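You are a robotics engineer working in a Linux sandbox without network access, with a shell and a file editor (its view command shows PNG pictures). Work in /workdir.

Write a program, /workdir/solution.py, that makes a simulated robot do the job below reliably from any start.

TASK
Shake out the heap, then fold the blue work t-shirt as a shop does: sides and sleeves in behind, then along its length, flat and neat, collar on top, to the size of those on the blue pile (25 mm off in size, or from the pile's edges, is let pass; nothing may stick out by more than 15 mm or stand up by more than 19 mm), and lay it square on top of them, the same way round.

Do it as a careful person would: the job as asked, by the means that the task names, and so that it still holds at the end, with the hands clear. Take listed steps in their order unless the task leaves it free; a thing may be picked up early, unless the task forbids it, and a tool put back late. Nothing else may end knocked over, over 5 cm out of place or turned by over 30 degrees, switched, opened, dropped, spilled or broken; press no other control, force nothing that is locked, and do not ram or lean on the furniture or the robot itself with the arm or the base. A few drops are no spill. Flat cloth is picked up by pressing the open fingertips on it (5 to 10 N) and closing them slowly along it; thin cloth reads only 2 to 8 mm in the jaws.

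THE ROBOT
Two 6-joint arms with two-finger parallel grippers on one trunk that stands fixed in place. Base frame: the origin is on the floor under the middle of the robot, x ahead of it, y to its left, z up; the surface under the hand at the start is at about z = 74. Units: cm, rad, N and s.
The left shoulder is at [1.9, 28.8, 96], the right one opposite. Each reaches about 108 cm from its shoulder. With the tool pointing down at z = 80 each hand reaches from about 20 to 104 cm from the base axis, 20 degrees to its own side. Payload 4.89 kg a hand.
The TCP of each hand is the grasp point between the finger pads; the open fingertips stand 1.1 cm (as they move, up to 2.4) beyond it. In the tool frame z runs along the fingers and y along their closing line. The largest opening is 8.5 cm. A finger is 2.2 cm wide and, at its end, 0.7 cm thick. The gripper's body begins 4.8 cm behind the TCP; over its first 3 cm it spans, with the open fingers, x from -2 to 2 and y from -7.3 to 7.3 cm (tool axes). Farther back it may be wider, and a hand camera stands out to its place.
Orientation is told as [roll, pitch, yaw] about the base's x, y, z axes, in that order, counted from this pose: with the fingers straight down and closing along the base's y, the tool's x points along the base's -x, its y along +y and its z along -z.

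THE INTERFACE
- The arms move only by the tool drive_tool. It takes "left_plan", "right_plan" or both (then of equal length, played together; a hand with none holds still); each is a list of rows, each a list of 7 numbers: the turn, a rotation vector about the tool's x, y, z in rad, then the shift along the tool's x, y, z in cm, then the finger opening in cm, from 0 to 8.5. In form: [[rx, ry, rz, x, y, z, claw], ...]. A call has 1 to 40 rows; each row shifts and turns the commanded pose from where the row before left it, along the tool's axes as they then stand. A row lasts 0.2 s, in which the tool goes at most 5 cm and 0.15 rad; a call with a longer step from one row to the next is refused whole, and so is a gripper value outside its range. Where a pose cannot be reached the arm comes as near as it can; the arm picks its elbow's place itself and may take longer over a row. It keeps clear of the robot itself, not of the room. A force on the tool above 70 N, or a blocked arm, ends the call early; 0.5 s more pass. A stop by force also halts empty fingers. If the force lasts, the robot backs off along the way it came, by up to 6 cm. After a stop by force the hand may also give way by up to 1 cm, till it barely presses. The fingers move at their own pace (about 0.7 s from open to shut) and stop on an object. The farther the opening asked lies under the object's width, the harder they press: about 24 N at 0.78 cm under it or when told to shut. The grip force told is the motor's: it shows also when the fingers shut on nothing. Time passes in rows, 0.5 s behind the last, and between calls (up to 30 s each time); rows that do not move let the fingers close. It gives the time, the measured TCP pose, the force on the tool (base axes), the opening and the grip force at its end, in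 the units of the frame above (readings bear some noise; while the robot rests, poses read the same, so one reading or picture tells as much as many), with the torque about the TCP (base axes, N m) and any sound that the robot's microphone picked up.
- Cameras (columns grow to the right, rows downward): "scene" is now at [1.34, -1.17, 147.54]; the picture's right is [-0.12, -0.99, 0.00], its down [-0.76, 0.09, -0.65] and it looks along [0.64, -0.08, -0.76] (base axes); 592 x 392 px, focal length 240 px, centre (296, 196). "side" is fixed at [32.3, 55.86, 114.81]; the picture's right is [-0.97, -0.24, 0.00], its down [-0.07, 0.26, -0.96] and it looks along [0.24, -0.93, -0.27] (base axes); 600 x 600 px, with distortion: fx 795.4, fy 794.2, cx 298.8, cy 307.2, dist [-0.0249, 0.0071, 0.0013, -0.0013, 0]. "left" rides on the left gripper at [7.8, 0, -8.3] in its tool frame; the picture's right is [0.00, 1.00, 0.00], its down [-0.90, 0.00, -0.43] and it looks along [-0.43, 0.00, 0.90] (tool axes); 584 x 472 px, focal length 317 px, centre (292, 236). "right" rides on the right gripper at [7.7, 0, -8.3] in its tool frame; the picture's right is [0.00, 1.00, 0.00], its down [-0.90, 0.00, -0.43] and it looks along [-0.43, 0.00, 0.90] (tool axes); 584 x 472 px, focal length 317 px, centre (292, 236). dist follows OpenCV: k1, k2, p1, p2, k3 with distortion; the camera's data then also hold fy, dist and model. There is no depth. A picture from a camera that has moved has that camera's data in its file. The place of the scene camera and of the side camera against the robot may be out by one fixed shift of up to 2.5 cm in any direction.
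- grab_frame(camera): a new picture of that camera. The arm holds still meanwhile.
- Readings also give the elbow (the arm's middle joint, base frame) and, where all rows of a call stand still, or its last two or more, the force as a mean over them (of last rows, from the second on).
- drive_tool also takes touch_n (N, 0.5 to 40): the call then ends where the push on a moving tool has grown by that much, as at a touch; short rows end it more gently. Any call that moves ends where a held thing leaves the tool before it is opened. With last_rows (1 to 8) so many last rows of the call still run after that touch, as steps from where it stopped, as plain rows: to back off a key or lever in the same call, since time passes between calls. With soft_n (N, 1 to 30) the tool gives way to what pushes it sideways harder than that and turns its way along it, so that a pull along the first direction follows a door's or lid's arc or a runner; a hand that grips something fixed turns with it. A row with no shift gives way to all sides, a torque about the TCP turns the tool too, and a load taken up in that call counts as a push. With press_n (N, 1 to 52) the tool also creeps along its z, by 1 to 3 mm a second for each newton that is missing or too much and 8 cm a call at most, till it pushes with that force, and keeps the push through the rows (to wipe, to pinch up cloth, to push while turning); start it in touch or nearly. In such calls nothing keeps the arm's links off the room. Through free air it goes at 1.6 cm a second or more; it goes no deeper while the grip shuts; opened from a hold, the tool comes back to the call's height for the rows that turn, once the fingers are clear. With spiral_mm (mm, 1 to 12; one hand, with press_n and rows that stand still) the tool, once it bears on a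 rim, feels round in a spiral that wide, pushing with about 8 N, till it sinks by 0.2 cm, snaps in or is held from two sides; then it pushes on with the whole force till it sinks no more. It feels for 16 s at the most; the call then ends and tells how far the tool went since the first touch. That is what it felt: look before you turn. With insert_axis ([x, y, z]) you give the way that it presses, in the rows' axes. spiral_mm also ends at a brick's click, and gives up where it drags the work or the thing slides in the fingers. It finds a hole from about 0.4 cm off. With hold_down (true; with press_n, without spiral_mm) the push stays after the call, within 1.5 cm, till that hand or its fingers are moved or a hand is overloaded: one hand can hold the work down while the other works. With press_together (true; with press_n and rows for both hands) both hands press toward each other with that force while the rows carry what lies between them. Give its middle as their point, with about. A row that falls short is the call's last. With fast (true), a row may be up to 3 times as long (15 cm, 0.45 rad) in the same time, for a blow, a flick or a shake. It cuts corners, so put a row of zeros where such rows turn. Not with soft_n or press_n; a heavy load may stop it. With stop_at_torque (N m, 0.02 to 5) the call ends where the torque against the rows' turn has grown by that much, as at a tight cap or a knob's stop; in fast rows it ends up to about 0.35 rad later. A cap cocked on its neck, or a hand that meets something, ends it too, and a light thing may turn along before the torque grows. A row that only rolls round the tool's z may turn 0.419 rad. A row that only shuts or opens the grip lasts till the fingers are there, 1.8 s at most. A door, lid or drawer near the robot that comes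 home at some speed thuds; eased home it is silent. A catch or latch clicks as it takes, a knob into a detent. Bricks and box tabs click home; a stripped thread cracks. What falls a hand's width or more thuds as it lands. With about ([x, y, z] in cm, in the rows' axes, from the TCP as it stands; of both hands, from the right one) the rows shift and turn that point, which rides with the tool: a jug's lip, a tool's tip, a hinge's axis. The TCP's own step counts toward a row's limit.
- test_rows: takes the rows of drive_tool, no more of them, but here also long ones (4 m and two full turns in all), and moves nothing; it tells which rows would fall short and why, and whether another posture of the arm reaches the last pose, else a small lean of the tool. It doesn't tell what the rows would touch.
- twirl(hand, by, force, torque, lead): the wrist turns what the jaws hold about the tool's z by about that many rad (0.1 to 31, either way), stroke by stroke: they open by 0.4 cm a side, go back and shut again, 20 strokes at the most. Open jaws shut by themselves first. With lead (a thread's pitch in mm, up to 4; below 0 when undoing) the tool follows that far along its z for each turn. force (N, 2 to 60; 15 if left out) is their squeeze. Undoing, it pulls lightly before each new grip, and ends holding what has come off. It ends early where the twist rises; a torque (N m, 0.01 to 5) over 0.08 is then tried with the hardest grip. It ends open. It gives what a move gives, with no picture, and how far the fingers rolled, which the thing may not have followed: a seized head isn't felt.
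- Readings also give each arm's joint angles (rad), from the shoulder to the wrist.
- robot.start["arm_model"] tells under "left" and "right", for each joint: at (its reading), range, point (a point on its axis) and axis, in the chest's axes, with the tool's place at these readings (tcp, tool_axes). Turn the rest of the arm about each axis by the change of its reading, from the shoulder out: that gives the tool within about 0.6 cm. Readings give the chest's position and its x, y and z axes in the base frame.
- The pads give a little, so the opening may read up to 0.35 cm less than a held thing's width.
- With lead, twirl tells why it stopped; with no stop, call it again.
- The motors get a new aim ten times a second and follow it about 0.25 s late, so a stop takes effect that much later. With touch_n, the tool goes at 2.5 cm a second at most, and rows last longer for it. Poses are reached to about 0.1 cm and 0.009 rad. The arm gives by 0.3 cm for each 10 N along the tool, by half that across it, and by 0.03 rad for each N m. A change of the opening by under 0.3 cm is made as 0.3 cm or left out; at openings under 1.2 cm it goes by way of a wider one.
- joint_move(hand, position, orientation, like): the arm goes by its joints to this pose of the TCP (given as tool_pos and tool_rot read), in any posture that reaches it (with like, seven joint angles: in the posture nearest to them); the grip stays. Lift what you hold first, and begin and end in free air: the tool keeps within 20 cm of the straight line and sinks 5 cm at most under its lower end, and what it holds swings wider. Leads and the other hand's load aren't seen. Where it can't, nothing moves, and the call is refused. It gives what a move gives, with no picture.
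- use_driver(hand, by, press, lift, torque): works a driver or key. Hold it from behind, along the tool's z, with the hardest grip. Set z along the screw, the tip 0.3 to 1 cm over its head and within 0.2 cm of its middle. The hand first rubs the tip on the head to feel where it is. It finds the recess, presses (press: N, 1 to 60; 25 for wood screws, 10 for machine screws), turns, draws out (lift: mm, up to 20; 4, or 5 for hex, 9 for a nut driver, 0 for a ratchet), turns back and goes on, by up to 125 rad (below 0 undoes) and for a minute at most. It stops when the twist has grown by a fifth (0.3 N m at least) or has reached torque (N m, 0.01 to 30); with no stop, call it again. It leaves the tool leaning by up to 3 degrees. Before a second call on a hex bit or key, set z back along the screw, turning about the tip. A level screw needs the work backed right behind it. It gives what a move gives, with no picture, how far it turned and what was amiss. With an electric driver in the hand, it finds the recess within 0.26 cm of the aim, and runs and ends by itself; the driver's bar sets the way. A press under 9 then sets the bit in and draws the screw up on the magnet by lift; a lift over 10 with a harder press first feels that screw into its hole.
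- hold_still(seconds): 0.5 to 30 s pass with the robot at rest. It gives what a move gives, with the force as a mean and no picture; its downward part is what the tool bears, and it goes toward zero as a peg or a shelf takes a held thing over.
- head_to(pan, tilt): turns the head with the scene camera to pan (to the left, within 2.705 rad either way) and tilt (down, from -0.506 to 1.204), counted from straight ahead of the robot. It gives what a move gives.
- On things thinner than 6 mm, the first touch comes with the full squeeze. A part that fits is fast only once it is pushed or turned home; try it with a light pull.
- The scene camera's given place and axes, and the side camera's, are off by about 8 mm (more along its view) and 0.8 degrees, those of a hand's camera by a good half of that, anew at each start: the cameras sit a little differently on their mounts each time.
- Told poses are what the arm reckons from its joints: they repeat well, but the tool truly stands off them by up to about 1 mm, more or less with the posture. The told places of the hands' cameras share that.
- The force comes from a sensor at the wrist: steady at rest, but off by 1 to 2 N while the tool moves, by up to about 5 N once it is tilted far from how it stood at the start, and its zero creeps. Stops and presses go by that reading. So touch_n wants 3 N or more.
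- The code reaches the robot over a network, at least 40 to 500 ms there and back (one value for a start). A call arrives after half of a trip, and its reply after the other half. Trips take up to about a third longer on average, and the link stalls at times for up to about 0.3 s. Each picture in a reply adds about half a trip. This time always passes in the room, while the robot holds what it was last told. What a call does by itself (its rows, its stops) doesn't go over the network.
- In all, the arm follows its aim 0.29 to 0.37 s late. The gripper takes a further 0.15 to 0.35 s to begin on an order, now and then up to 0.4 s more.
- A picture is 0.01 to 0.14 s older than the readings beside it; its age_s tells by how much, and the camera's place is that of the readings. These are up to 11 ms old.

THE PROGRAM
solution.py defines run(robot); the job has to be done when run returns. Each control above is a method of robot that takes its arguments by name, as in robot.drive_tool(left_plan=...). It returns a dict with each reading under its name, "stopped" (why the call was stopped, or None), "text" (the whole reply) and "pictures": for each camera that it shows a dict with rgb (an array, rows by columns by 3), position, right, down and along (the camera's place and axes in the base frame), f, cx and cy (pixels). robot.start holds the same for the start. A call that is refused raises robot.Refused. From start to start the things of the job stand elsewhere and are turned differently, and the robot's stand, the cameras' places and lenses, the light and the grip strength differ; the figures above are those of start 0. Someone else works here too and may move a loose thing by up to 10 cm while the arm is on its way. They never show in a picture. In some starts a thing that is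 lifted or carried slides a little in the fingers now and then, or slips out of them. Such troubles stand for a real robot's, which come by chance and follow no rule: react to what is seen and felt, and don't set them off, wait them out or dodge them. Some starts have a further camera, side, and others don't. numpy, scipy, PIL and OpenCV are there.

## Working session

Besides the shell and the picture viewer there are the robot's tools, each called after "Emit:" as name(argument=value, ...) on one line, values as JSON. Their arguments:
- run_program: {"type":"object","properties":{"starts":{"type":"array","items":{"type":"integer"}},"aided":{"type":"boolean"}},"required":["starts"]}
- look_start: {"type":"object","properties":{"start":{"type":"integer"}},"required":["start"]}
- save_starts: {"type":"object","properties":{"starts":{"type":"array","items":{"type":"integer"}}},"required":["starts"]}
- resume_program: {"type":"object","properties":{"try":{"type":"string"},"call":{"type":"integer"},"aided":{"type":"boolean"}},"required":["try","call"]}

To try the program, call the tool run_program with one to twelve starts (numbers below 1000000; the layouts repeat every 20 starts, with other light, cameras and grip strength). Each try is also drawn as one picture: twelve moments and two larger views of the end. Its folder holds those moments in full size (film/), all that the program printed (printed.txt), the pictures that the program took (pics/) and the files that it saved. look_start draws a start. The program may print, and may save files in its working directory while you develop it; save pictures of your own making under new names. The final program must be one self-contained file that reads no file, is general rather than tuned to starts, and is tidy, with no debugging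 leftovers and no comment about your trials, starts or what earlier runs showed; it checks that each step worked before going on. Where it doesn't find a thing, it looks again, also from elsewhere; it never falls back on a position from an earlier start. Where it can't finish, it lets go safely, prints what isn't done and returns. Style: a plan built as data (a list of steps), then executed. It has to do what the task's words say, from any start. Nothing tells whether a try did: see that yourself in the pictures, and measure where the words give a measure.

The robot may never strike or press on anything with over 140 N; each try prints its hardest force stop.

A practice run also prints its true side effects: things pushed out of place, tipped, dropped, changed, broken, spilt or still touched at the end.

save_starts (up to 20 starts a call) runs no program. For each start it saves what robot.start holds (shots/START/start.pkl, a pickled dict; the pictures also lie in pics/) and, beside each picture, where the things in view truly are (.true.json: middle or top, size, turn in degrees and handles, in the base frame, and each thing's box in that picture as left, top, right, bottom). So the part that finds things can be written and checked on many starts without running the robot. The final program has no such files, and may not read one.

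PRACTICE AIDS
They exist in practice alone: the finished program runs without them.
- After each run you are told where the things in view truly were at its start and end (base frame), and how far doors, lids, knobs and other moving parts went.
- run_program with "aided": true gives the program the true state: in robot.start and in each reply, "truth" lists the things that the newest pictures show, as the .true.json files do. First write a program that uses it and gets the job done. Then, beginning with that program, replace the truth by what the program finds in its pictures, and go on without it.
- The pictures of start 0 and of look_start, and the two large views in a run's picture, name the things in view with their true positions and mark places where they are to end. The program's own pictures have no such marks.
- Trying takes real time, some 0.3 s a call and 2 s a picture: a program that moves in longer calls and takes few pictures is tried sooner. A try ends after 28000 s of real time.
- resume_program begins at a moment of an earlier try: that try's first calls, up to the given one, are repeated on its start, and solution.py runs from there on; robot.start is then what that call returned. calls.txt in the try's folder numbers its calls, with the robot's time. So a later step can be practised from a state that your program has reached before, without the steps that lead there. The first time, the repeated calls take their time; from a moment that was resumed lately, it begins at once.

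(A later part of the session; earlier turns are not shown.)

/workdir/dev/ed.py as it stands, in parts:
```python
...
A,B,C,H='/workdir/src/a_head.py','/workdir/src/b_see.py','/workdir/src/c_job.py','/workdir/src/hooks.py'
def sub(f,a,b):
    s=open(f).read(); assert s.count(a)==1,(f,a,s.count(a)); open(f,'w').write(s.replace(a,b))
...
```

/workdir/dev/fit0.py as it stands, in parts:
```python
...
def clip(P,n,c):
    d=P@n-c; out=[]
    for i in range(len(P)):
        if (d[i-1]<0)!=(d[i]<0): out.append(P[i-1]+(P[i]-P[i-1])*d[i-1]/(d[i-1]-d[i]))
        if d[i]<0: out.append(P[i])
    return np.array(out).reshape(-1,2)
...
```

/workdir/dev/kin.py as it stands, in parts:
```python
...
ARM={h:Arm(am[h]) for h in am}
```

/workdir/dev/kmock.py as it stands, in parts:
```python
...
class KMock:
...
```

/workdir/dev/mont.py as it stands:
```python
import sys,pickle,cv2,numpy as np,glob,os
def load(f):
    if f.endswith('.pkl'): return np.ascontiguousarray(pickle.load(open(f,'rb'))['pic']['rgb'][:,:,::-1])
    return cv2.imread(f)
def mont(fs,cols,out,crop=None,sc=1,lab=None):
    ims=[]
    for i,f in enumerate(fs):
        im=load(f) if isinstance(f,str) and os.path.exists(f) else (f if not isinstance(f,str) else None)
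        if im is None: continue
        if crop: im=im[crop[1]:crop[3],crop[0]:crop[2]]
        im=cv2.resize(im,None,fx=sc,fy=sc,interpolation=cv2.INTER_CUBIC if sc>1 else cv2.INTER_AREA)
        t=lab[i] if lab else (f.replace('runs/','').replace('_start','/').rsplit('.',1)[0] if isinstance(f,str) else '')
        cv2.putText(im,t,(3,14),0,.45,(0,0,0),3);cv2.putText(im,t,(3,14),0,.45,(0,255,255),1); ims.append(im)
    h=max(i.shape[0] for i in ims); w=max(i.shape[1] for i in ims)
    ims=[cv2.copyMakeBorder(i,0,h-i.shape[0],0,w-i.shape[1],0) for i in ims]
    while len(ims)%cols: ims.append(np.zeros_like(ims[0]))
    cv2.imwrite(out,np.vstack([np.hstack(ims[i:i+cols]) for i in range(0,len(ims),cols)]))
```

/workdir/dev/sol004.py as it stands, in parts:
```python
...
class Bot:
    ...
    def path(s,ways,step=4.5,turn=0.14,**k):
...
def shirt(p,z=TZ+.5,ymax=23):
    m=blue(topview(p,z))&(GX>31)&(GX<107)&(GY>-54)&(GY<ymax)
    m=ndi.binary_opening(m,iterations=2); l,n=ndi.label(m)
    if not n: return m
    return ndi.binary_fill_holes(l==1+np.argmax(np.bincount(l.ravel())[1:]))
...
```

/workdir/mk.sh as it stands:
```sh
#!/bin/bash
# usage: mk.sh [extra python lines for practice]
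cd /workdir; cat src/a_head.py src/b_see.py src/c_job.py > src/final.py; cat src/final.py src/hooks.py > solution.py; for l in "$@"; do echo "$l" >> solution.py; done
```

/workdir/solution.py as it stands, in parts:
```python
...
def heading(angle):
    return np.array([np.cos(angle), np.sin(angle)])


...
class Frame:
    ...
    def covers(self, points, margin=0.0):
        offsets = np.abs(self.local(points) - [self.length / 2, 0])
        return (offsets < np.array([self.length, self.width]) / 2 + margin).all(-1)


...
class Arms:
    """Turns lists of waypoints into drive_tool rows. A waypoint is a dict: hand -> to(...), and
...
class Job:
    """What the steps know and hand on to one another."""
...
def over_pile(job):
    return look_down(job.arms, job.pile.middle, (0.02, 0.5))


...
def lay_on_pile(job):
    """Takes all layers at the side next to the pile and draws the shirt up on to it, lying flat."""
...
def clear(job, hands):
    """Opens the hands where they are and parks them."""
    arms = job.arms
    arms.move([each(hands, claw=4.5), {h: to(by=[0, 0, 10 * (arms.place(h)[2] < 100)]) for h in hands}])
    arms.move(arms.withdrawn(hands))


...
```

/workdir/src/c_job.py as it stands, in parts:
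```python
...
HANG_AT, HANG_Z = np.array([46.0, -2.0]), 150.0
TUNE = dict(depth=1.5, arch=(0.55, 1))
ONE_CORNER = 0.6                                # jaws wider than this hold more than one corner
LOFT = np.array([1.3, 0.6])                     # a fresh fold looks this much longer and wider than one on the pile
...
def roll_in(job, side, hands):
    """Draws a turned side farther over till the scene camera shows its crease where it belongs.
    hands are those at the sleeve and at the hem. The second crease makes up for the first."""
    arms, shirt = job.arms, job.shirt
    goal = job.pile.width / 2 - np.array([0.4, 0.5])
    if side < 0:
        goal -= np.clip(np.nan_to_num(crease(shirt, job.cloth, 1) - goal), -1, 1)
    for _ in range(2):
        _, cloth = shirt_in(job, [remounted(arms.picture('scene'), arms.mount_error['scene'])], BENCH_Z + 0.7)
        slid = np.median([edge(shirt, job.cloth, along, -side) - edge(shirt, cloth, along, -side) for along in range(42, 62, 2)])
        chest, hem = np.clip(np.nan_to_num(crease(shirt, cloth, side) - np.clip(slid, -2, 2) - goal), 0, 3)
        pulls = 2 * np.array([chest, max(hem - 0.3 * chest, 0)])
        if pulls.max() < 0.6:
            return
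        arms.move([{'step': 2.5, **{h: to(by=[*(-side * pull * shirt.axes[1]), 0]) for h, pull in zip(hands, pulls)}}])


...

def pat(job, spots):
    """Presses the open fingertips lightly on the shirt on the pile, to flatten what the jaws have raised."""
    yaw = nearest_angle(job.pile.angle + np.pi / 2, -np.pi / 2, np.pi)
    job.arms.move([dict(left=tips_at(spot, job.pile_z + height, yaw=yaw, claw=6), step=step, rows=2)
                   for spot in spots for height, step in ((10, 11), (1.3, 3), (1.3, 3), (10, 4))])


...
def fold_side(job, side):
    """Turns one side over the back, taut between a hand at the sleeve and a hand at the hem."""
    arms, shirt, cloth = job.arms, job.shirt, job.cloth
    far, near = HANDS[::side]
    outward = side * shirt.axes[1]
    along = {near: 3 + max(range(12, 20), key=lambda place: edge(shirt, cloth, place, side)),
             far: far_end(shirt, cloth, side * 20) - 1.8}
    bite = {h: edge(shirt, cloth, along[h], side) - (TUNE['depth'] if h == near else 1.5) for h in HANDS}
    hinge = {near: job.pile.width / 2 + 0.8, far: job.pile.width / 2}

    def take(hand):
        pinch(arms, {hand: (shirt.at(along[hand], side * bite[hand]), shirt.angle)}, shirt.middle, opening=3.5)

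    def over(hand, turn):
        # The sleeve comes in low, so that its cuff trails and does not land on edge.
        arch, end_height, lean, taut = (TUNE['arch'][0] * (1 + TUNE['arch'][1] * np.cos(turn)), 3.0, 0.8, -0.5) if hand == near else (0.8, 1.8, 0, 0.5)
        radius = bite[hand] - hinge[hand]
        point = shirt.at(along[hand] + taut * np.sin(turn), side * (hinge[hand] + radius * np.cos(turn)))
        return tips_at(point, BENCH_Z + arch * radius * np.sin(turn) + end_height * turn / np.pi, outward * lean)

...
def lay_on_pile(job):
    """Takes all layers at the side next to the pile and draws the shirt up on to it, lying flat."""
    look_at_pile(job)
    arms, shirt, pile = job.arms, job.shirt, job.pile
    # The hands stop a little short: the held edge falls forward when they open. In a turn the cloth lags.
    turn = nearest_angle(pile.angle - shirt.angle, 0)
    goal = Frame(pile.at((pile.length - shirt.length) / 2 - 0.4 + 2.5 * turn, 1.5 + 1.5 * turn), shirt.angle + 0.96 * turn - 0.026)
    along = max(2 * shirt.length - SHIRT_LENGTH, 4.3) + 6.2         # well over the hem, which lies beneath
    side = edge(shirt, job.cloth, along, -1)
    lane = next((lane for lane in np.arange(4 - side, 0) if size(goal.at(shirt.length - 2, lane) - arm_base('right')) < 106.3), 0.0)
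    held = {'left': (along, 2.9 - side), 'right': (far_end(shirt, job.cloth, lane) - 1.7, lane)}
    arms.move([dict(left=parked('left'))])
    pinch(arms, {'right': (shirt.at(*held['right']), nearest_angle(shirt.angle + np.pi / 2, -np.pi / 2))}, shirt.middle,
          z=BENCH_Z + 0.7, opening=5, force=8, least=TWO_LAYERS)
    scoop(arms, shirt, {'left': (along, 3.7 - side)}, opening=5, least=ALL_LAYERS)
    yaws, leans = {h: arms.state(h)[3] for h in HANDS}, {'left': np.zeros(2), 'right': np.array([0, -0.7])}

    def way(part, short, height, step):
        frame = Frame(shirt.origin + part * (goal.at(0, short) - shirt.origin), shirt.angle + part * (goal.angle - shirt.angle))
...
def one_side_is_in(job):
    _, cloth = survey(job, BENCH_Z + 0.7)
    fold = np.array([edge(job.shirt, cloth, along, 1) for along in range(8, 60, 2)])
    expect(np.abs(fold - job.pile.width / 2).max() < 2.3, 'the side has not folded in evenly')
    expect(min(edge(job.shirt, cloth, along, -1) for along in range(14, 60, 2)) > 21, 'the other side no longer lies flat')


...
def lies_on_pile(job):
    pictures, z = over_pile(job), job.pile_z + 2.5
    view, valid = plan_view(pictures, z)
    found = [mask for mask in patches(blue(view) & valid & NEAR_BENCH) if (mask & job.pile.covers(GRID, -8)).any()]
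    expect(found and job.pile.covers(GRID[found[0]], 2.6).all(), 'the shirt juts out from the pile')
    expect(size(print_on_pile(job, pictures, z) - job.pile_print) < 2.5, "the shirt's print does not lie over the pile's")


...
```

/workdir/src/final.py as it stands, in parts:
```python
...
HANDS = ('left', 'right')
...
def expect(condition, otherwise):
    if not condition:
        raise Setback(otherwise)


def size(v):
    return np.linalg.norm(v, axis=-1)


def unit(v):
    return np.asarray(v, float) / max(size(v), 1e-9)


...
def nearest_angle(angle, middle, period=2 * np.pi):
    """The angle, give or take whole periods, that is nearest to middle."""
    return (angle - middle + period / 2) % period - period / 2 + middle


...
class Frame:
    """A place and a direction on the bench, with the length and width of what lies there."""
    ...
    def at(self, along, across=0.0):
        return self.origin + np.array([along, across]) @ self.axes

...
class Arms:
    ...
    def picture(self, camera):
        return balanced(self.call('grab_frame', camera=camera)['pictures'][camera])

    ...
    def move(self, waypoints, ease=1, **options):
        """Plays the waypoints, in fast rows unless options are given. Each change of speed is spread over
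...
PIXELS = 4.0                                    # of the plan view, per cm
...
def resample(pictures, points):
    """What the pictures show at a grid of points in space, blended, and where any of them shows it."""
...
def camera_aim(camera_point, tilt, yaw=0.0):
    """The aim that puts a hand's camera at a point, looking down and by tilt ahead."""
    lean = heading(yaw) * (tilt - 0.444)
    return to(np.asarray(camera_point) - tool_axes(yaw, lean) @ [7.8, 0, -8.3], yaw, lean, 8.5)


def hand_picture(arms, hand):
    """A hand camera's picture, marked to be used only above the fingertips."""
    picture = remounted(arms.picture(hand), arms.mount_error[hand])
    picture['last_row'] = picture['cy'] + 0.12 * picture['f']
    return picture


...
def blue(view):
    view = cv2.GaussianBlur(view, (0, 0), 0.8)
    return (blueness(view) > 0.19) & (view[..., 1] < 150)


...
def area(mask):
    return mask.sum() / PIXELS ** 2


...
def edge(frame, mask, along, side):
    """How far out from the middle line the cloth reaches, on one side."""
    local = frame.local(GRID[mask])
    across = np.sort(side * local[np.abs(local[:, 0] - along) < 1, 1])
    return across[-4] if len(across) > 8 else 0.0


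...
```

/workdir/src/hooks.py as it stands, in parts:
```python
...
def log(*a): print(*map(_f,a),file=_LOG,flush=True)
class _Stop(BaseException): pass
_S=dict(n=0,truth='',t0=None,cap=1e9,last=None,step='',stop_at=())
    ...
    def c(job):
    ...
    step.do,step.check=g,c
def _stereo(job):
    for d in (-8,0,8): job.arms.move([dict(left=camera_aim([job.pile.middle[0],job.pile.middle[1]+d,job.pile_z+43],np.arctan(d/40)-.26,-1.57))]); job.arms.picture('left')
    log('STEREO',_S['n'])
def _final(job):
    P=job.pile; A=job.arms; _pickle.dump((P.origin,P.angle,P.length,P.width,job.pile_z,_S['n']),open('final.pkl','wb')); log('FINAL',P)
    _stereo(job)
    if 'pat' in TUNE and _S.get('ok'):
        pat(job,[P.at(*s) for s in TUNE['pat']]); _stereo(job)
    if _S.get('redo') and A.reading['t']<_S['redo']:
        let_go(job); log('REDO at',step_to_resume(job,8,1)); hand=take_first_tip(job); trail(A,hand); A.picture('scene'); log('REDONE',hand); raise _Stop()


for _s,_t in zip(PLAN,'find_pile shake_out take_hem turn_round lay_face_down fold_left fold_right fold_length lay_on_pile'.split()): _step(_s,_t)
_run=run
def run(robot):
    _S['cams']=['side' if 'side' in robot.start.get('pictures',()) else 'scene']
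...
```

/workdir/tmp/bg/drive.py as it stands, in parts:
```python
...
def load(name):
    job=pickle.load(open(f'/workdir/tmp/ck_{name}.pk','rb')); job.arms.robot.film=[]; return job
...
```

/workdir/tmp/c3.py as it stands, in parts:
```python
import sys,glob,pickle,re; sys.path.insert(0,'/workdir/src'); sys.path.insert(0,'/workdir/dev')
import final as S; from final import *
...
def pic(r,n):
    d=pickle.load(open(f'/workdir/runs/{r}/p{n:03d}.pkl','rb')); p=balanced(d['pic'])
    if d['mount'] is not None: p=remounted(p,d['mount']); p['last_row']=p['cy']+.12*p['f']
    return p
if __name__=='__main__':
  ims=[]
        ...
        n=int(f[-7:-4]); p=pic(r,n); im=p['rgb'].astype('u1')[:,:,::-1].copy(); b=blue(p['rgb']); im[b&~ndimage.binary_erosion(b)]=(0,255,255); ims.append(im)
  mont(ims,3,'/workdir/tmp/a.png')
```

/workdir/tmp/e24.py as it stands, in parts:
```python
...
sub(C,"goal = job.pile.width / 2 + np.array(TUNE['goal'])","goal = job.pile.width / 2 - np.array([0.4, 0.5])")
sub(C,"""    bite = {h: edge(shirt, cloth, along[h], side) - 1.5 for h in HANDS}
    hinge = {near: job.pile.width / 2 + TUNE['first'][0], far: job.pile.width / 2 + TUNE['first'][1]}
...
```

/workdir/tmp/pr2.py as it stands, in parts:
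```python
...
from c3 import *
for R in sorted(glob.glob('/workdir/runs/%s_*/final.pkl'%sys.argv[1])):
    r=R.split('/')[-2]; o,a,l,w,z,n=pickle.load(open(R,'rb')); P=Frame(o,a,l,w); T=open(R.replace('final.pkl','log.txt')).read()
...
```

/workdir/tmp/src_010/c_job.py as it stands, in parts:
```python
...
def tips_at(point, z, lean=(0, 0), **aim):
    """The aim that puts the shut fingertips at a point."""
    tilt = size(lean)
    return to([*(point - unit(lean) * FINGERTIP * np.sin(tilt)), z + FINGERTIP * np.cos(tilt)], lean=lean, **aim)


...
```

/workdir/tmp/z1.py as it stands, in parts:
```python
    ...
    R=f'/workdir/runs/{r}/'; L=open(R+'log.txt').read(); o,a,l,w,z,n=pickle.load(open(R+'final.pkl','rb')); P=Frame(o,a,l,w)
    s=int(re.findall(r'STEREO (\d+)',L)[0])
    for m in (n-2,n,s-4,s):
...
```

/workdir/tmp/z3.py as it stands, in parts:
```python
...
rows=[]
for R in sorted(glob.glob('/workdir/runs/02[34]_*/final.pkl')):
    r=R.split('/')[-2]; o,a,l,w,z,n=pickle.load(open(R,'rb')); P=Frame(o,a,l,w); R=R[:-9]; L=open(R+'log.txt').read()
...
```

```bash
cd /workdir; cat src/b_see.py; sed -n 258,277p src/c_job.py
```

```text
# ---------------------------------------------------------------- seeing

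PIXELS = 4.0                                    # of the plan view, per cm
CORNER = np.array([16.0, -64.0])                # base x, y of the plan view's first pixel
GRID = CORNER + np.stack(np.indices((392, 568)), -1) / PIXELS
NEAR_BENCH = (GRID > [BENCH_X[0] - 4, BENCH_Y[0] - 1]).all(-1) & (GRID < [BENCH_X[1] + 1, BENCH_Y[1]]).all(-1)
RIB_PITCH = 1.24
SHIRT_LENGTH = 68.0
NECKLINE = np.array([(2.4, 0), (2.0, 4.0), (0.2, 7.9), (1.8, 9.7), (6.8, 21.0)])    # along, across


def project(picture, points):
    """The columns and rows at which a picture shows points in space."""
    rays = points - picture['position']
    scale = picture['f'] / np.maximum(rays @ picture['along'], 1e-3)
    return np.array([picture['cx'] + scale * (rays @ picture['right']), picture['cy'] + scale * (rays @ picture['down'])])


def resample(pictures, points):
    """What the pictures show at a grid of points in space, blended, and where any of them shows it."""
    total, weights = np.zeros(points.shape), np.zeros(points.shape[:2])
    for picture in pictures:
        u, v = project(picture, points)
        rgb = np.ascontiguousarray(picture['rgb'])
        margin = np.min([u, rgb.shape[1] - 1 - u, v, picture.get('last_row', rgb.shape[0] - 1) - v], 0)
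        weight = np.clip(margin / 25, 0, 1) ** 2
        total += weight[..., None] * cv2.remap(rgb, u.astype('f'), v.astype('f'), cv2.INTER_LINEAR)
        weights += weight
    return (total / np.maximum(weights, 1e-9)[..., None]).astype('f'), weights > 0


def plan_view(pictures, z, every=1):
    grid = GRID[::every, ::every]
    return resample(pictures, np.dstack([grid, np.full(grid.shape[:2], z)]))


def blueness(colours):
    return (colours[..., 2] - colours[..., 0]) / (colours[..., 2] + colours[..., 0] + 12)


def balanced(picture):
    """The picture with its colour cast taken out, so that the bench is grey."""
    view, valid = plan_view([picture], BENCH_Z, every=4)
    colours = view[valid & NEAR_BENCH[::4, ::4] & (np.abs(blueness(view) + 0.05) < 0.17)]
    if len(colours) < 50:
        return dict(picture)
    grey = np.median(colours[colours[:, 1] > 0.85 * np.percentile(colours[:, 1], 90)], 0)
    return {**picture, 'rgb': (picture['rgb'] * grey[1] / grey).astype('f')}


def remounted(picture, error):
    """The picture with its camera shifted and turned along its own right, down and along axes."""
    axes = np.array([picture['right'], picture['down'], picture['along']]).T
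    right, down, along = (axes @ Rotation.from_rotvec(error[3:6]).as_matrix()).T
    return {**picture, 'position': picture['position'] + axes @ error[:3], 'right': right, 'down': down, 'along': along}


def camera_aim(camera_point, tilt, yaw=0.0):
    """The aim that puts a hand's camera at a point, looking down and by tilt ahead."""
    lean = heading(yaw) * (tilt - 0.444)
    return to(np.asarray(camera_point) - tool_axes(yaw, lean) @ [7.8, 0, -8.3], yaw, lean, 8.5)


def hand_picture(arms, hand):
    """A hand camera's picture, marked to be used only above the fingertips."""
    picture = remounted(arms.picture(hand), arms.mount_error[hand])
    picture['last_row'] = picture['cy'] + 0.12 * picture['f']
    return picture


def look_down(arms, over, tilts=(0.19, 0.72)):
    """Pictures from the left hand's camera, high over a point, with the right hand out of the way."""
    pictures = []
    for tilt in tilts:
        arms.move([dict(left=camera_aim([*over, 126], tilt), right=parked('right'))])
        pictures.append(hand_picture(arms, 'left'))
    return pictures


def blue(view):
    view = cv2.GaussianBlur(view, (0, 0), 0.8)
    return (blueness(view) > 0.19) & (view[..., 1] < 150)


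def patches(mask):
    """A mask's separate patches with their holes filled, the largest first."""
    labels, count = ndimage.label(ndimage.binary_opening(mask, iterations=2))
    areas = np.bincount(labels.ravel(), minlength=count + 1)[1:]
    return [ndimage.binary_fill_holes(labels == 1 + k) for k in np.argsort(-areas)[:4] if areas[k] > 40 * PIXELS ** 2]


def depth_in(mask):
    """How many pixels inside a mask's outline each pixel lies; below 0 outside."""
    return ndimage.distance_transform_edt(mask) - ndimage.distance_transform_edt(~mask)


def area(mask):
    return mask.sum() / PIXELS ** 2


def polygon(mask, tolerance):
    """The corners of a mask's outline, counter-clockwise."""
    contours, _ = cv2.findContours(mask.astype('u1'), cv2.RETR_EXTERNAL, cv2.CHAIN_APPROX_NONE)
    corners = CORNER + cv2.approxPolyDP(max(contours, key=len), tolerance * PIXELS, True)[:, 0, ::-1] / PIXELS
    return corners if cv2.contourArea(corners.astype('f'), True) > 0 else corners[::-1]


def box_round(mask, angle=0.0, trim=0.6):
    """The snuggest rectangle round a mask, but for stray bits, lying roughly along angle."""
    points, boxes = GRID[mask][::3], []
    for turn in angle + np.radians(np.arange(-40, 40, 0.5)):
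        box = Frame(np.zeros(2), turn)
        low, high = np.percentile(box.local(points), [trim, 100 - trim], axis=0)
        length, width = (high - low) / (1 - trim / 50)
        boxes.append(Frame(box.at(*(low + high) / 2 - [length / 2, 0]), turn, length, width))
    return min(boxes, key=lambda box: box.length * box.width)


def fit_neck(mask, guess, half_width, turn):
    """Fits the line of collar and shoulders to a mask's outline. Returns its frame and mean misfit."""
    across = np.arange(-half_width, half_width + 0.1, 0.5)
    line = np.c_[np.interp(np.abs(across), NECKLINE[:, 1], NECKLINE[:, 0]), across]
    inside = depth_in(mask) / PIXELS

    def frame(shift):
        return Frame(guess.at(*shift[:2]), guess.angle + turn * shift[2])

    def misfit(shift):
        neck = frame(shift)
        return ndimage.map_coordinates(inside, ((neck.origin + line @ neck.axes - CORNER) * PIXELS).T, order=1)

    fits = [optimize.least_squares(misfit, [0, shift, 0], loss='soft_l1', f_scale=0.4, diff_step=1e-3, max_nfev=25)
            for shift in (-6, -3, 0.1, 3, 6)]
    best = min(fits, key=lambda fit: fit.cost)
    return frame(best.x), np.abs(best.fun).mean()


def collar_frame(mask, angle):
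    """The frame of a shirt whose sides are folded in, from the collar along roughly angle; the collar's misfit."""
    box = box_round(mask, angle)
    neck, misfit = fit_neck(mask, Frame(box.at(-2), box.angle), box.width / 2 - 2, turn=0)
    start = box.local(neck.origin)[0]
    return Frame(box.at(start), box.angle, box.length - start, box.width), misfit


def print_spot(view, mask):
    """The middle of the orange print within a mask, if it shows there."""
    orange = np.clip(cv2.GaussianBlur(view[..., 0] - view[..., 1], (0, 0), 1) - 5, 0, None) * mask
    return (GRID * orange[..., None]).sum((0, 1)) / orange.sum() if area(orange > 0) > 5 else None


def rib_directions(view, mask):
    """The knit's ribs run from collar to hem. Gives their direction, doubled, as a complex number up to 1."""
    def smooth(image, cm):
        return cv2.GaussianBlur(image.astype('f'), (0, 0), cm * PIXELS)

    inner = ndimage.binary_erosion(mask & blue(view), iterations=2)
    grey = np.log(view.sum(2) + 30)
    grey = np.clip(grey - smooth(grey * inner, 0.6) / (smooth(inner, 0.6) + 1e-3), -0.03, 0.03) * inner
    places, total, weights = np.stack(np.indices(mask.shape), -1) / PIXELS, 0, 1e-30
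    for angle in np.radians(np.arange(0, 180, 10)):
        phase = (places @ left_of(heading(angle))).astype('f') * (2 * np.pi / RIB_PITCH)
        weight = (smooth(grey * np.cos(phase), 1.5) ** 2 + smooth(grey * np.sin(phase), 1.5) ** 2).astype(float) ** 2
        total, weights = total + weight * np.exp(2j * angle), weights + weight
    return total / weights * inner


def bite_at(mask, corner, depth=1.4):
    """Where to pinch a corner of the cloth."""
    cloth = GRID[mask]
    near = cloth[size(cloth - corner) < size(cloth - corner).min() + 6]
    close = near[size(near - corner) < size(near - corner).min() + 2.5]
    tip = close[np.argmax(close @ (corner - near.mean(0)))]
    return tip + depth * unit(near[size(near - tip) < 4].mean(0) - tip)


def corner_pairs(view, mask, just_held):
    """Pairs of outline corners, best first, by how likely they are the hem's ends or the two sleeves:
    sharp corners on a line across the ribs, best of all with a straight edge of the hem's length between."""
    cloth, ribs = GRID[mask], rib_directions(view, mask)[mask]
    corners = polygon(mask, 1.3)
    sharpness = [1 - (size(cloth - corner) < 6).sum() / (np.pi * (6 * PIXELS) ** 2 / 2) for corner in corners]
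    pairs = []
    for i, j in combinations([k for k, sharp in enumerate(sharpness) if sharp > 0.22], 2):
        ends = corners[[i, j]]
        length = size(ends[1] - ends[0])
        chord = Frame(ends[0], angle_of(ends[1] - ends[0]), length, 12)
        band = chord.covers(cloth)
        if length < 30 or band.sum() < 3 * length * PIXELS ** 2:
            continue
        crossing = -(ribs[band] * np.exp(-2j * chord.angle)).real.sum() / max(np.count_nonzero(ribs[band]), 1)
        bulge = min(np.abs(chord.local(part)[:, 1]).max() for part in (corners[i:j + 1], np.r_[corners[j:], corners[:i + 1]]))
        hem = (crossing > 0.35) * np.clip(2 - bulge / 3, 0, 1) * np.clip(1.3 - abs(length - 47) / 12, 0, 1)
        again = just_held is not None and size(ends[:, None] - just_held[None]).min(1).max() < 12
        pairs.append((crossing + hem + min(sharpness[i], 0.5) + min(sharpness[j], 0.5) + length / 200 - 2 * again, ends))
    return sorted(pairs, key=lambda pair: -pair[0])


def edge(frame, mask, along, side):
    """How far out from the middle line the cloth reaches, on one side."""
    local = frame.local(GRID[mask])
    across = np.sort(side * local[np.abs(local[:, 0] - along) < 1, 1])
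    return across[-4] if len(across) > 8 else 0.0


def far_end(frame, mask, across, half_width=1.5):
    """How far along the cloth reaches, in one lane."""
    local = frame.local(GRID[mask])
    along = np.sort(local[np.abs(local[:, 1] - across) < half_width, 0])
    return along[-int(4 * half_width)] if len(along) > 8 * half_width else 0.0


def crease(frame, mask, side):
    """How far out a side's crease lies at the chest and toward the hem; not a number where it does not show."""
    parts = [np.array([edge(frame, mask, along, side) for along in range(*part, 2)]) for part in ((13, 34), (45, 58))]
    return np.array([np.median(out[out > 9]) if np.count_nonzero(out > 9) > 2 else np.nan for out in parts])



# ---------------------------------------------------------------- the pile

def see_pile(job, pictures):
    """The frame of the neat rectangle of cloth that the pictures show; once the pile is known, of one like it."""
    view, valid = plan_view(pictures, job.pile_z - 0.6)
    for mask in patches(blue(view) & valid & NEAR_BENCH):
        box, known = box_round(mask, np.pi), job.pile
        if 600 < area(mask) > 0.9 * box.length * box.width and box.length < 50:
            seen = collar_frame(mask, np.pi)[0]
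            if known is None or (size(seen.middle - known.middle) < 22
                                 and max(abs(seen.length - known.length), abs(seen.width - known.width)) < 1.6):
                return seen
    return None


def over_pile(job):
    return look_down(job.arms, job.pile.middle, (0.02, 0.5))
```

```bash
cd /workdir; cat > tmp/h2.py <<'E'
import sys,glob,os,re,time; sys.path.insert(0,'/workdir/tmp'); sys.path.insert(0,'/workdir/dev')
from c3 import *
def knit(picture):
    cloth=ndimage.binary_erosion(ndimage.binary_fill_holes(blue(picture['rgb'])),iterations=2)
    grey=cv2.GaussianBlur(np.log(picture['rgb'].sum(2)+30),(0,0),0.8)
    grey=grey-cv2.GaussianBlur(grey*cloth,(0,0),2.5)/(cv2.GaussianBlur(cloth.astype('f'),(0,0),2.5)+1e-6)
    return {**picture,'rgb':(np.clip(grey,-.02,.02)*cloth)[...,None].astype('f').repeat(3,2)}
def relief(ps,P,z0,k=4,zs=np.arange(0.6,6.0,0.1),s=0.8):
    local=np.dstack(np.meshgrid(np.arange(-3,40,1/k),np.arange(-18,18,1/k),indexing='ij')); XY=P.origin+local@P.axes
    ks=[knit(p) for p in ps]; G=lambda x:cv2.GaussianBlur(x,(0,0),s*k); sc=[]
    for h in zs:
        g=np.array([resample([p],np.insert(XY,2,z0+h,axis=2))[0][...,0] for p in ks])
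        sc.append(G(g.mean(0)**2)/(G((g**2).mean(0))+1e-5))
    sc=np.array(sc); h=zs[sc.argmax(0)]; q=sc.max(0); c=q-sc.mean(0)
    return h,q,c,resample([ps[1]],np.insert(XY,2,z0+2.3,axis=2))[0],local
def one(r,which=0):
    R=f'/workdir/runs/{r}/'; L=open(R+'log.txt').read(); o,a,l,w,z,n=pickle.load(open(R+'final.pkl','rb')); P=Frame(o,a,l,w)
    n=int(re.findall(r'STEREO (\d+)',L)[which]); ps=[pic(r,m) for m in (n-4,n-2,n)]
    if r[:3]<'025':
        for p in ps: p.pop('last_row')
    t0=time.time(); h,q,c,v,local=relief(ps,P,z); t0=time.time()-t0
    m=ndimage.binary_opening((q>.6)&(c>.25),iterations=2); h=ndimage.grey_opening(h*m,4)
    t=[x for x in pickle.load(open(R+f'p{n:03d}.pkl','rb'))['truth'] if x['name'].startswith('blue')][0]['top_z']
    i=np.unravel_index(h.argmax(),h.shape)
    print(r,n,'median %.2f max %.2f true top %.2f'%(np.median(h[m]),h.max(),t-z),local[i],'area %.0f'%(m.sum()/16),'q %.2f c %.2f'%(np.median(q[m]),np.median(c[m])),'%.1fs'%t0)
    im=cv2.applyColorMap(np.clip((h-1)/4*255,0,255).astype('u1'),cv2.COLORMAP_JET); im[~m]=0; im=(im*.7+v.mean(2)[...,None]*.5).clip(0,255).astype('u1'); im=np.ascontiguousarray(im)
    im=cv2.resize(im,None,fx=2.1,fy=2.1); cv2.putText(im,r[4:]+' %.1f'%(t-z),(4,14),0,.5,(255,255,255),1); return im
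if __name__=='__main__':
    mont([one(f.split('/')[-2]) for f in sorted(glob.glob('/workdir/runs/%s_*/final.pkl'%sys.argv[1]))],6,'/workdir/tmp/a.png')
E
python tmp/h2.py 024
```

```text
024_start101 175 median 2.00 max 3.50 true top 3.84 [ 32.5  -13.75] area 919 q 0.83 c 0.42 0.4s
024_start102 149 median 2.40 max 3.50 true top 4.16 [ 24.5  -13.25] area 725 q 0.72 c 0.33 0.4s
024_start103 135 median 2.10 max 4.00 true top 4.85 [27.75 13.5 ] area 915 q 0.81 c 0.40 0.4s
024_start104 180 median 2.30 max 3.80 true top 3.91 [ 19.   -14.25] area 924 q 0.84 c 0.42 0.4s
024_start107 147 median 2.60 max 4.20 true top 4.62 [ 34.   -12.75] area 677 q 0.70 c 0.32 0.4s
024_start109 147 median 2.60 max 4.10 true top 4.23 [30.75 11.75] area 677 q 0.70 c 0.32 0.4s
024_start115 147 median 2.20 max 3.90 true top 4.25 [12.75  5.5 ] area 663 q 0.71 c 0.33 0.4s
024_start116 150 median 2.30 max 3.50 true top 3.88 [ 23.75 -13.5 ] area 762 q 0.77 c 0.37 0.4s
024_start119 149 median 2.10 max 3.80 true top 4.13 [ 26.5  -12.75] area 713 q 0.79 c 0.37 0.4s
024_start123 150 median 2.00 max 4.60 true top 5.02 [ 33.   -13.25] area 882 q 0.83 c 0.40 0.4s
024_start139 149 median 2.50 max 4.30 true top 4.33 [ 32.75 -12.5 ] area 790 q 0.83 c 0.41 0.4s
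```

View /workdir/tmp/a.png

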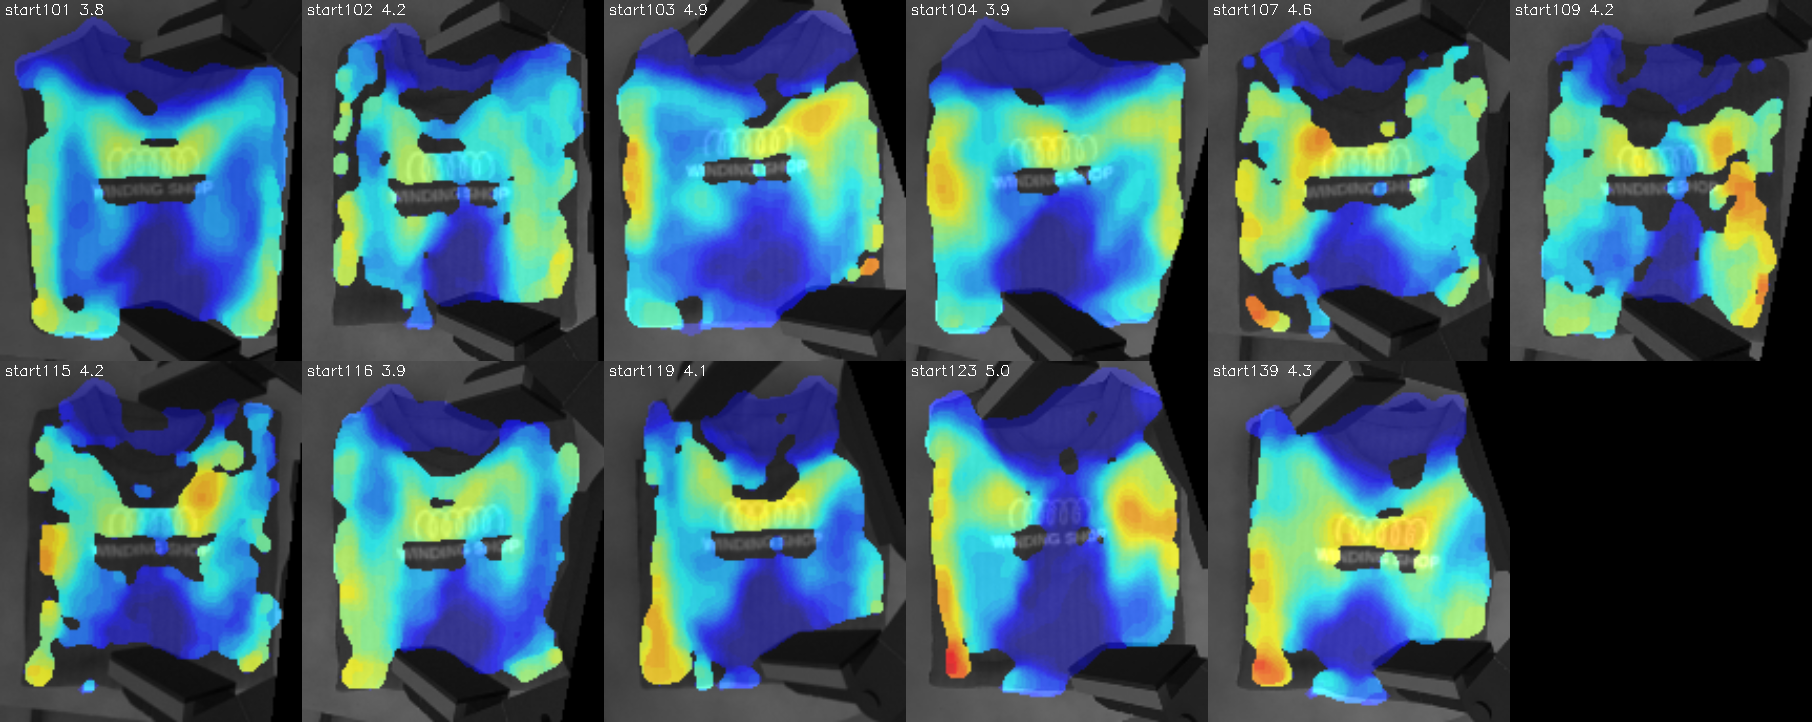

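```bash
cd /workdir; cp src/c_job.py tmp/c_job_024.py; cat dev/ed.py; cat > tmp/e25.py <<'E'
import sys; sys.path.insert(0,'/workdir/dev')
from ed import *
sub(C,"TUNE = dict(depth=1.5, arch=(0.55, 1))\n","")
sub(C,"- (TUNE['depth'] if h == near else 1.5) for h in HANDS}","- 1.5 for h in HANDS}")
sub(C,"(TUNE['arch'][0] * (1 + TUNE['arch'][1] * np.cos(turn)), 3.0, 0.8, -0.5)","(0.55 * (1 + np.cos(turn)), 3.0, 0.8, -0.5)")
sub(C,"np.array([0.4, 0.5])","np.array([0.75, 0.6])")
sub(C,"/ 2 - 0.4 + 2.5 * turn, 1.5","/ 2 - 0.65 + 1.2 * turn, 1.5")
sub(C,"""    side = edge(shirt, job.cloth, along, -1)
""","""    side = edge(shirt, job.cloth, along, -1)
    askew = np.clip(side - edge(shirt, job.cloth, 5, -1), 0, 3)     # how far the lower half shows beside the shoulder
""")
sub(C,"(along, 2.9 - side), 'right'","(along, 3.25 - side - askew / 2), 'right'")
sub(C,"""    fold = np.array([edge(job.shirt, cloth, along, 1) for along in range(8, 60, 2)])
    expect(np.abs(fold - job.pile.width / 2).max() < 2.3, 'the side""","""    excess = np.array([edge(job.shirt, cloth, along, 1) for along in range(8, 60, 2)]) - job.pile.width / 2
    expect(excess.min() > -3.3 and excess.max() < 2.3, 'the side""")
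sub(C,"job.pile_print) < 2.5,","job.pile_print) < 3.5,")
sub(B,'''def bite_at(''','''def knit(picture):
    """The picture with only the cloth's fine pattern left in it."""
    cloth = ndimage.binary_erosion(ndimage.binary_fill_holes(blue(picture['rgb'])), iterations=2)
    grey = ndimage.gaussian_filter(np.log(picture['rgb'].sum(2) + 30.0), 0.8)
    grey -= ndimage.gaussian_filter(grey * cloth, 2.5) / (ndimage.gaussian_filter(1.0 * cloth, 2.5) + 1e-6)
    return {**picture, 'rgb': np.dstack([np.clip(grey, -0.02, 0.02) * cloth] * 3).astype('f')}


def relief(pictures, grid, levels):
    """The cloth's height over a grid of places: the level at which pictures taken side by side agree
    on its pattern. Not a number where they do not."""
    patterns, agreement = [knit(picture) for picture in pictures], []
    for z in levels:
        views = np.array([resample([pattern], np.insert(grid, 2, z, axis=2))[0][..., 0] for pattern in patterns])
        shared, total = (ndimage.gaussian_filter(power, 0.8 * PIXELS) for power in (views.mean(0) ** 2, (views ** 2).mean(0)))
        agreement.append(shared / (total + 1e-5))
    best = np.max(agreement, 0)
    sure = ndimage.binary_opening((best > 0.6) & (best > np.mean(agreement, 0) + 0.25), iterations=2)
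    return np.where(sure, ndimage.grey_opening(levels[np.argmax(agreement, 0)] * sure, 4), np.nan)


def bite_at(''')
sub(C,'''def pat(job, spots):''','''def highest_spot(job):
    """Where the shirt on the pile is highest, along and across, and how far it stands up there over the rest."""
    pile, pictures = job.pile, []
    for across in (-5, 3, 11):
        job.arms.move([dict(left=camera_aim([*pile.at(21, across), job.pile_z + 46], 0.28, nearest_angle(pile.angle, 0, np.pi)))])
        pictures.append(hand_picture(job.arms, 'left'))
    places = np.dstack(np.meshgrid(np.arange(-3, 40, 1 / PIXELS), np.arange(-18, 18, 1 / PIXELS), indexing='ij'))
    heights = relief(pictures, pile.origin + places @ pile.axes, job.pile_z + np.arange(0.6, 6.5, 0.1))
    if area(np.isfinite(heights)) < 300:
        return None, 0.0
    return places.reshape(-1, 2)[np.nanargmax(heights)], np.nanmax(heights) - np.nanmedian(heights)


def pat(job, spots, low=1.3):''')
sub(C,"((10, 11), (1.3, 3), (1.3, 3), (10, 4))","((10, 11), (low, 3), (low, 3), (10, 4))")
s=open(H).read()
a=s.index('def _stereo(job):'); b=s.index("\n\nfor _s,_t in zip")
s=s[:a]+'''TUNE={}
def _stereo(job):
    r=highest_spot(job); log('STEREO',_S['n'],r[0] if r[0] is not None else 'none',float(r[1]),'true',_S['last']['top_z']-job.pile_z if _S['last'] else 0); return r[0] if r[0] is not None else np.array([33.,-13])
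def _final(job):
    P=job.pile; A=job.arms; _pickle.dump((P.origin,P.angle,P.length,P.width,job.pile_z,_S['n']),open('final.pkl','wb')); log('FINAL',P)
    _stereo(job)
    pat(job,[P.at(*s) for s in ((18.5,-12.6),(28,-12.6),(31.3,-12.6),(31.3,12.6),(21,12.6))],TUNE.get('low',1.0)); s=_stereo(job)
    yaw=nearest_angle(P.angle+np.pi/2,-np.pi/2,np.pi); at=lambda s,h,**k:dict(left=tips_at(P.at(*s),job.pile_z+h,yaw=yaw,claw=0),**k)
    s=np.clip(s,[2,-13],[35,13])
    A.move([at(s,10),at(s,1.3,step=2),at(s,1.3,rows=3)]); A.move([at(s,10,step=4)]); s=_stereo(job)
    s=np.clip(s,[2,-13],[35,13]); d=unit(np.array([20,0])-s) if size(np.array([20,0])-s)>11 else np.array([-1.,0])
    A.move([at(s,10),at(s,1.9,step=2),at(s,1.9,rows=2),at(s+TUNE.get('drag',1.3)*d,1.9,rows=3),at(s+TUNE.get('drag',1.3)*d,1.9,rows=2)]); A.move([at(s+TUNE.get('drag',1.3)*d,10,step=4)]); _stereo(job)
    raise _Stop()
'''+s[b:]
open(H,'w').write(s)
E
python tmp/e25.py; ./mk.sh "_S.update(cap=1e9,go_on=['evenly','size of','flat','sleeve','collar','juts','print','face'],profile=1,stop_at=('lay_on_pile',))"; cat tmp/s9.py | head -40; cat tmp/k1.py | head -60
```

```text
import re
A,B,C,H='/workdir/src/a_head.py','/workdir/src/b_see.py','/workdir/src/c_job.py','/workdir/src/hooks.py'
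def sub(f,a,b):
    s=open(f).read(); assert s.count(a)==1,(f,a,s.count(a)); open(f,'w').write(s.replace(a,b))
def subdef(f,name,new):
    s=open(f).read(); m=re.search(r'^def '+name+r'\(.*?(?=^\S|\Z)',s,re.S|re.M); assert m,name
    open(f,'w').write(s[:m.start()]+(new.strip('\n')+'\n\n\n' if new.strip() else '')+s[m.end():])
import sys,os,time; sys.path.insert(0,'/workdir/dev'); sys.path.insert(0,'/workdir/tmp/loc')
from sim import *
n=int(sys.argv[1]); W=f'/workdir/tmp/m{n%2}'; os.makedirs(W,exist_ok=True); os.chdir(W); os.system('rm -f *.pkl *.jpg')
import solution as S
m=Sim(n,flip=bool(int(sys.argv[2])),c=1.4,dead=.3); m.cl.place([35,-9],0.1); ims=[shot(m,3.3)]; t=time.time(); m.verbose=0
g0=m.grab_frame; err=np.random.default_rng(n).normal(size=6)*[1.3,1.3,1.5,.012,.012,.012]; print(np.round(-err*[10,10,10,1e3,1e3,1e3]))
def gf(camera):
    o=g0(camera)
    if camera=='scene': o['pictures'][camera]=S.remounted(o['pictures'][camera],err)
    return o
m.grab_frame=gf
def lay(job): job.shirt=S.Frame(np.array([99.5,-4.]),.1)
for k in (1,2,3): S.PLAN[k].do=S.PLAN[k].check=lambda job:0
S.PLAN[4].do=lay; S.MOST_SETBACKS=0
for st in S.PLAN[5:]:
    def g(job,do=st.do,name=st.name):
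        try: do(job)
        finally: ims.append(shot(m,3.3)); print(name,round(m.t),round(time.time()-t),flush=True); mont(ims,5,f'/workdir/tmp/s{n%2}.png')
    st.do=g
S.run(m)
import sys; sys.path.insert(0,'/workdir/dev'); sys.path.insert(0,'/workdir/src'); sys.path.insert(0,'/workdir/tmp')
from kmock import *
import final as S, lanes
S.look_at_pile=lambda job:0
class M(KMock):
    def rep(s,**k):
        o=KMock.rep(s,**k)
        for h in ARM: o[h+'_grip_width']=max(s.w[h],.8)
        return o
for n,sh in [(11,(103.6,-6.3,176.6,35.2)),(19,(101.4,-3.2,180.8,37)),(3,(101.1,-2,187.5,38.1)),(3,(104,1.6,192,36)),(19,(98,-7,176,38.5)),(4,(104,-7,176,35)),(0,(98,2,193,38.5)),(6,(103,2,178,35))]:
    t=lanes.PILES[n]; a=np.radians(t[1]+270); c=np.array(t[0][:2]); print('==',n,sh)
    m=M(0,None); job=S.Job(S.Arms(m)); job.pile=S.Frame(c-17.9*S.heading(a),a,35.8,27.5); job.pile_z=77.8
    job.shirt=S.Frame(np.array(sh[:2]),np.radians(sh[2]),sh[3],29); job.cloth=job.shirt.covers(S.GRID)
    S.over_pile.__globals__['hand_picture']=lambda *a:0; S.over_pile(job)
    S.lay_on_pile(job); S.over_pile(job); S.clear(job,S.HANDS)
```

```bash
cd /workdir; cat > tmp/k2.py <<'E'
import sys,os; sys.path.insert(0,'/workdir/dev'); sys.path.insert(0,'/workdir/src'); sys.path.insert(0,'/workdir/tmp'); sys.path.insert(0,'/workdir/tmp/loc'); os.chdir('/workdir/tmp/m0')
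from kmock import *
import solution as S, lanes
S.look_at_pile=lambda job:0
class M(KMock):
    def rep(s,**k):
        o=KMock.rep(s,**k)
        for h in ARM: o[h+'_grip_width']=max(s.w[h],.8)
        return o
def rel(p,g,l):
    h=np.ones(g.shape[:2]); h[146,20]=3; return h
S.relief=rel
for n,sh in [(19,(101.4,-3.2,180.8,37)),(3,(104,1.6,192,36)),(4,(104,-7,176,35)),(1,(98,2,193,38.5)),(7,(103,2,178,35))]:
    t=lanes.PILES[n]; a=np.radians(t[1]+270); c=np.array(t[0][:2]); print('==',n,sh)
    m=M(0,None); job=S.Job(S.Arms(m)); job.pile=S.Frame(c-17.9*S.heading(a),a,35.8,27.5); job.pile_z=77.8
    job.shirt=S.Frame(np.array(sh[:2]),np.radians(sh[2]),sh[3],29); job.cloth=job.shirt.covers(S.GRID)
    S.hand_picture=lambda *a:0; S.over_pile(job)
    S.lay_on_pile(job); S.over_pile(job)
    try: S._final(job)
    except S._Stop: pass
    S.clear(job,S.HANDS)
E
cp solution.py tmp/loc/; python tmp/k2.py | cut -c1-170 | tail -n 70
```

```text
== 19 (101.4, -3.2, 180.8, 37)
== 3 (104, 1.6, 192, 36)
== 4 (104, -7, 176, 35)
call 8 ['lay_on_pile', '<module>'] {'arms': (2, [3.3, 3.0, 4.0])}
== 1 (98, 2, 193, 38.5)
call 8 ['lay_on_pile', '<module>'] {'arms': (23, [3.1, 3.0, 4.0])}
call 9 ['lay_on_pile', '<module>'] {'arms': (0, [3.1, 3.0, 4.0])}
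== 7 (103, 2, 178, 35)
```

```bash
cd /workdir; timeout 500 python tmp/s9.py 13 0 2>&1 | tail -n 12; tail -n 32 tmp/m1/log.txt | cut -c1-150
```

```text
[-24.  40. -14.  -1. -16.  -5.]
fold in one side and sleeve 50 30
fold in the other side and sleeve 78 49
fold along the length 99 68
call 77 ['move', 'lay_on_pile', 'g', 'g'] {'arms': (3, [3.6, 6.0, 7.0])}
lay the shirt on the pile 135 101
#76 t=117.3 dt=3.3 n=13 r=6 |[84.0,8.7,77.6] w=5.0 F=[0,0,0] |[64.3,3.0,76.6] w=1.32 F=[0,0,0] 
#77 t=121.3 dt=4.0 n=9 r=2 |[84.3,6.4,77.6] w=1.32 F=[0,0,0] |[64.3,3.0,76.6] w=1.32 F=[0,0,0] 
#78 t=127.0 dt=5.7 n=25 r=11 |[59.9,53.4,82.7] w=1.32 F=[0,0,0] |[40.1,49.4,82.2] w=1.32 F=[0,0,0] 
#79 t=129.9 dt=2.9 n=11 r=4 |[59.6,55.7,95.0] w=3.5 F=[0,0,0] |[45.0,-0.0,110.0] w=3.5 F=[0,0,0] 
#80 t=135.2 dt=5.3 n=23 r=4 |[42.0,51.0,90.2] w=6.0 F=[0,0,0] |[45.0,-0.0,110.0] w=3.5 F=[0,0,0] 
#81 t=136.9 dt=1.7 n=5 r=0 |[61.9,44.7,115.2] w=8.5 F=[0,0,0] |[38.0,-38.0,132.0] w=4.0 F=[0,0,0] 
#83 t=138.0 dt=1.1 n=2 r=0 |[66.5,44.7,118.2] w=8.5 F=[0,0,0] |[38.0,-38.0,132.0] w=4.0 F=[0,0,0] 
  print [14.8,3.3]
CHECK FAILED lay_on_pile the shirt's print does not lie over the pile's
FINAL F(76.5,47.1,187.5deg,36.9x27.4)
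#85 t=138.9 dt=0.9 n=1 r=0 |[61.3,50.0,114.3] w=8.5 F=[0,0,0] |[38.0,-38.0,132.0] w=4.0 F=[0,0,0] 
#87 t=139.8 dt=0.9 n=1 r=0 |[62.4,42.2,114.3] w=8.5 F=[0,0,0] |[38.0,-38.0,132.0] w=4.0 F=[0,0,0] 
#89 t=140.7 dt=0.9 n=1 r=0 |[63.4,34.3,114.3] w=8.5 F=[0,0,0] |[38.0,-38.0,132.0] w=4.0 F=[0,0,0] 
STEREO 90 [9.0,12.5] 3.5 true 0
#91 t=149.4 dt=8.7 n=40 r=4 |[47.1,30.6,81.2] w=6.0 F=[0,0,0] |[38.0,-38.0,132.0] w=4.0 F=[0,0,0] 
#92 t=152.9 dt=3.5 n=14 r=1 |[57.3,31.9,90.2] w=6.0 F=[0,0,0] |[38.0,-38.0,132.0] w=4.0 F=[0,0,0] 
#93 t=154.6 dt=1.7 n=5 r=0 |[61.3,50.0,114.3] w=8.5 F=[0,0,0] |[38.0,-38.0,132.0] w=4.0 F=[0,0,0] 
#95 t=155.5 dt=0.9 n=1 r=0 |[62.4,42.2,114.3] w=8.5 F=[0,0,0] |[38.0,-38.0,132.0] w=4.0 F=[0,0,0] 
#97 t=156.4 dt=0.9 n=1 r=0 |[63.4,34.3,114.3] w=8.5 F=[0,0,0] |[38.0,-38.0,132.0] w=4.0 F=[0,0,0] 
STEREO 98 [9.0,12.5] 3.5 true 0
#99 t=159.7 dt=3.3 n=13 r=0 |[69.2,33.6,81.5] w=0.0 F=[0,0,0] |[38.0,-38.0,132.0] w=4.0 F=[0,0,0] 
#100 t=161.0 dt=1.3 n=3 r=0 |[69.2,33.6,90.2] w=0.0 F=[0,0,0] |[38.0,-38.0,132.0] w=4.0 F=[0,0,0] 
#101 t=162.7 dt=1.7 n=5 r=0 |[61.3,50.0,114.3] w=8.5 F=[0,0,0] |[38.0,-38.0,132.0] w=4.0 F=[0,0,0] 
#103 t=163.6 dt=0.9 n=1 r=0 |[62.4,42.2,114.3] w=8.5 F=[0,0,0] |[38.0,-38.0,132.0] w=4.0 F=[0,0,0] 
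#105 t=164.5 dt=0.9 n=1 r=0 |[63.4,34.3,114.3] w=8.5 F=[0,0,0] |[38.0,-38.0,132.0] w=4.0 F=[0,0,0] 
STEREO 106 [9.0,12.5] 3.5 true 0
#107 t=168.6 dt=4.1 n=17 r=0 |[68.2,34.4,82.1] w=0.0 F=[0,0,0] |[38.0,-38.0,132.0] w=4.0 F=[0,0,0] 
#108 t=169.9 dt=1.3 n=3 r=0 |[68.2,34.4,90.2] w=0.0 F=[0,0,0] |[38.0,-38.0,132.0] w=4.0 F=[0,0,0] 
#109 t=171.6 dt=1.7 n=5 r=0 |[61.3,50.0,114.3] w=8.5 F=[0,0,0] |[38.0,-38.0,132.0] w=4.0 F=[0,0,0] 
#111 t=172.5 dt=0.9 n=1 r=0 |[62.4,42.2,114.3] w=8.5 F=[0,0,0] |[38.0,-38.0,132.0] w=4.0 F=[0,0,0] 
#113 t=173.4 dt=0.9 n=1 r=0 |[63.4,34.3,114.3] w=8.5 F=[0,0,0] |[38.0,-38.0,132.0] w=4.0 F=[0,0,0] 
STEREO 114 [9.0,12.5] 3.5 true 0
```

```bash
cd /workdir; ./mk.sh "_S.update(cap=270,go_on=['evenly','size of'],profile=1,stop_at=('lay_on_pile',),by_start=[dict(low=1.1,drag=1.3),dict(low=0.6,drag=2.0)])"
```

```text
(no output)
```

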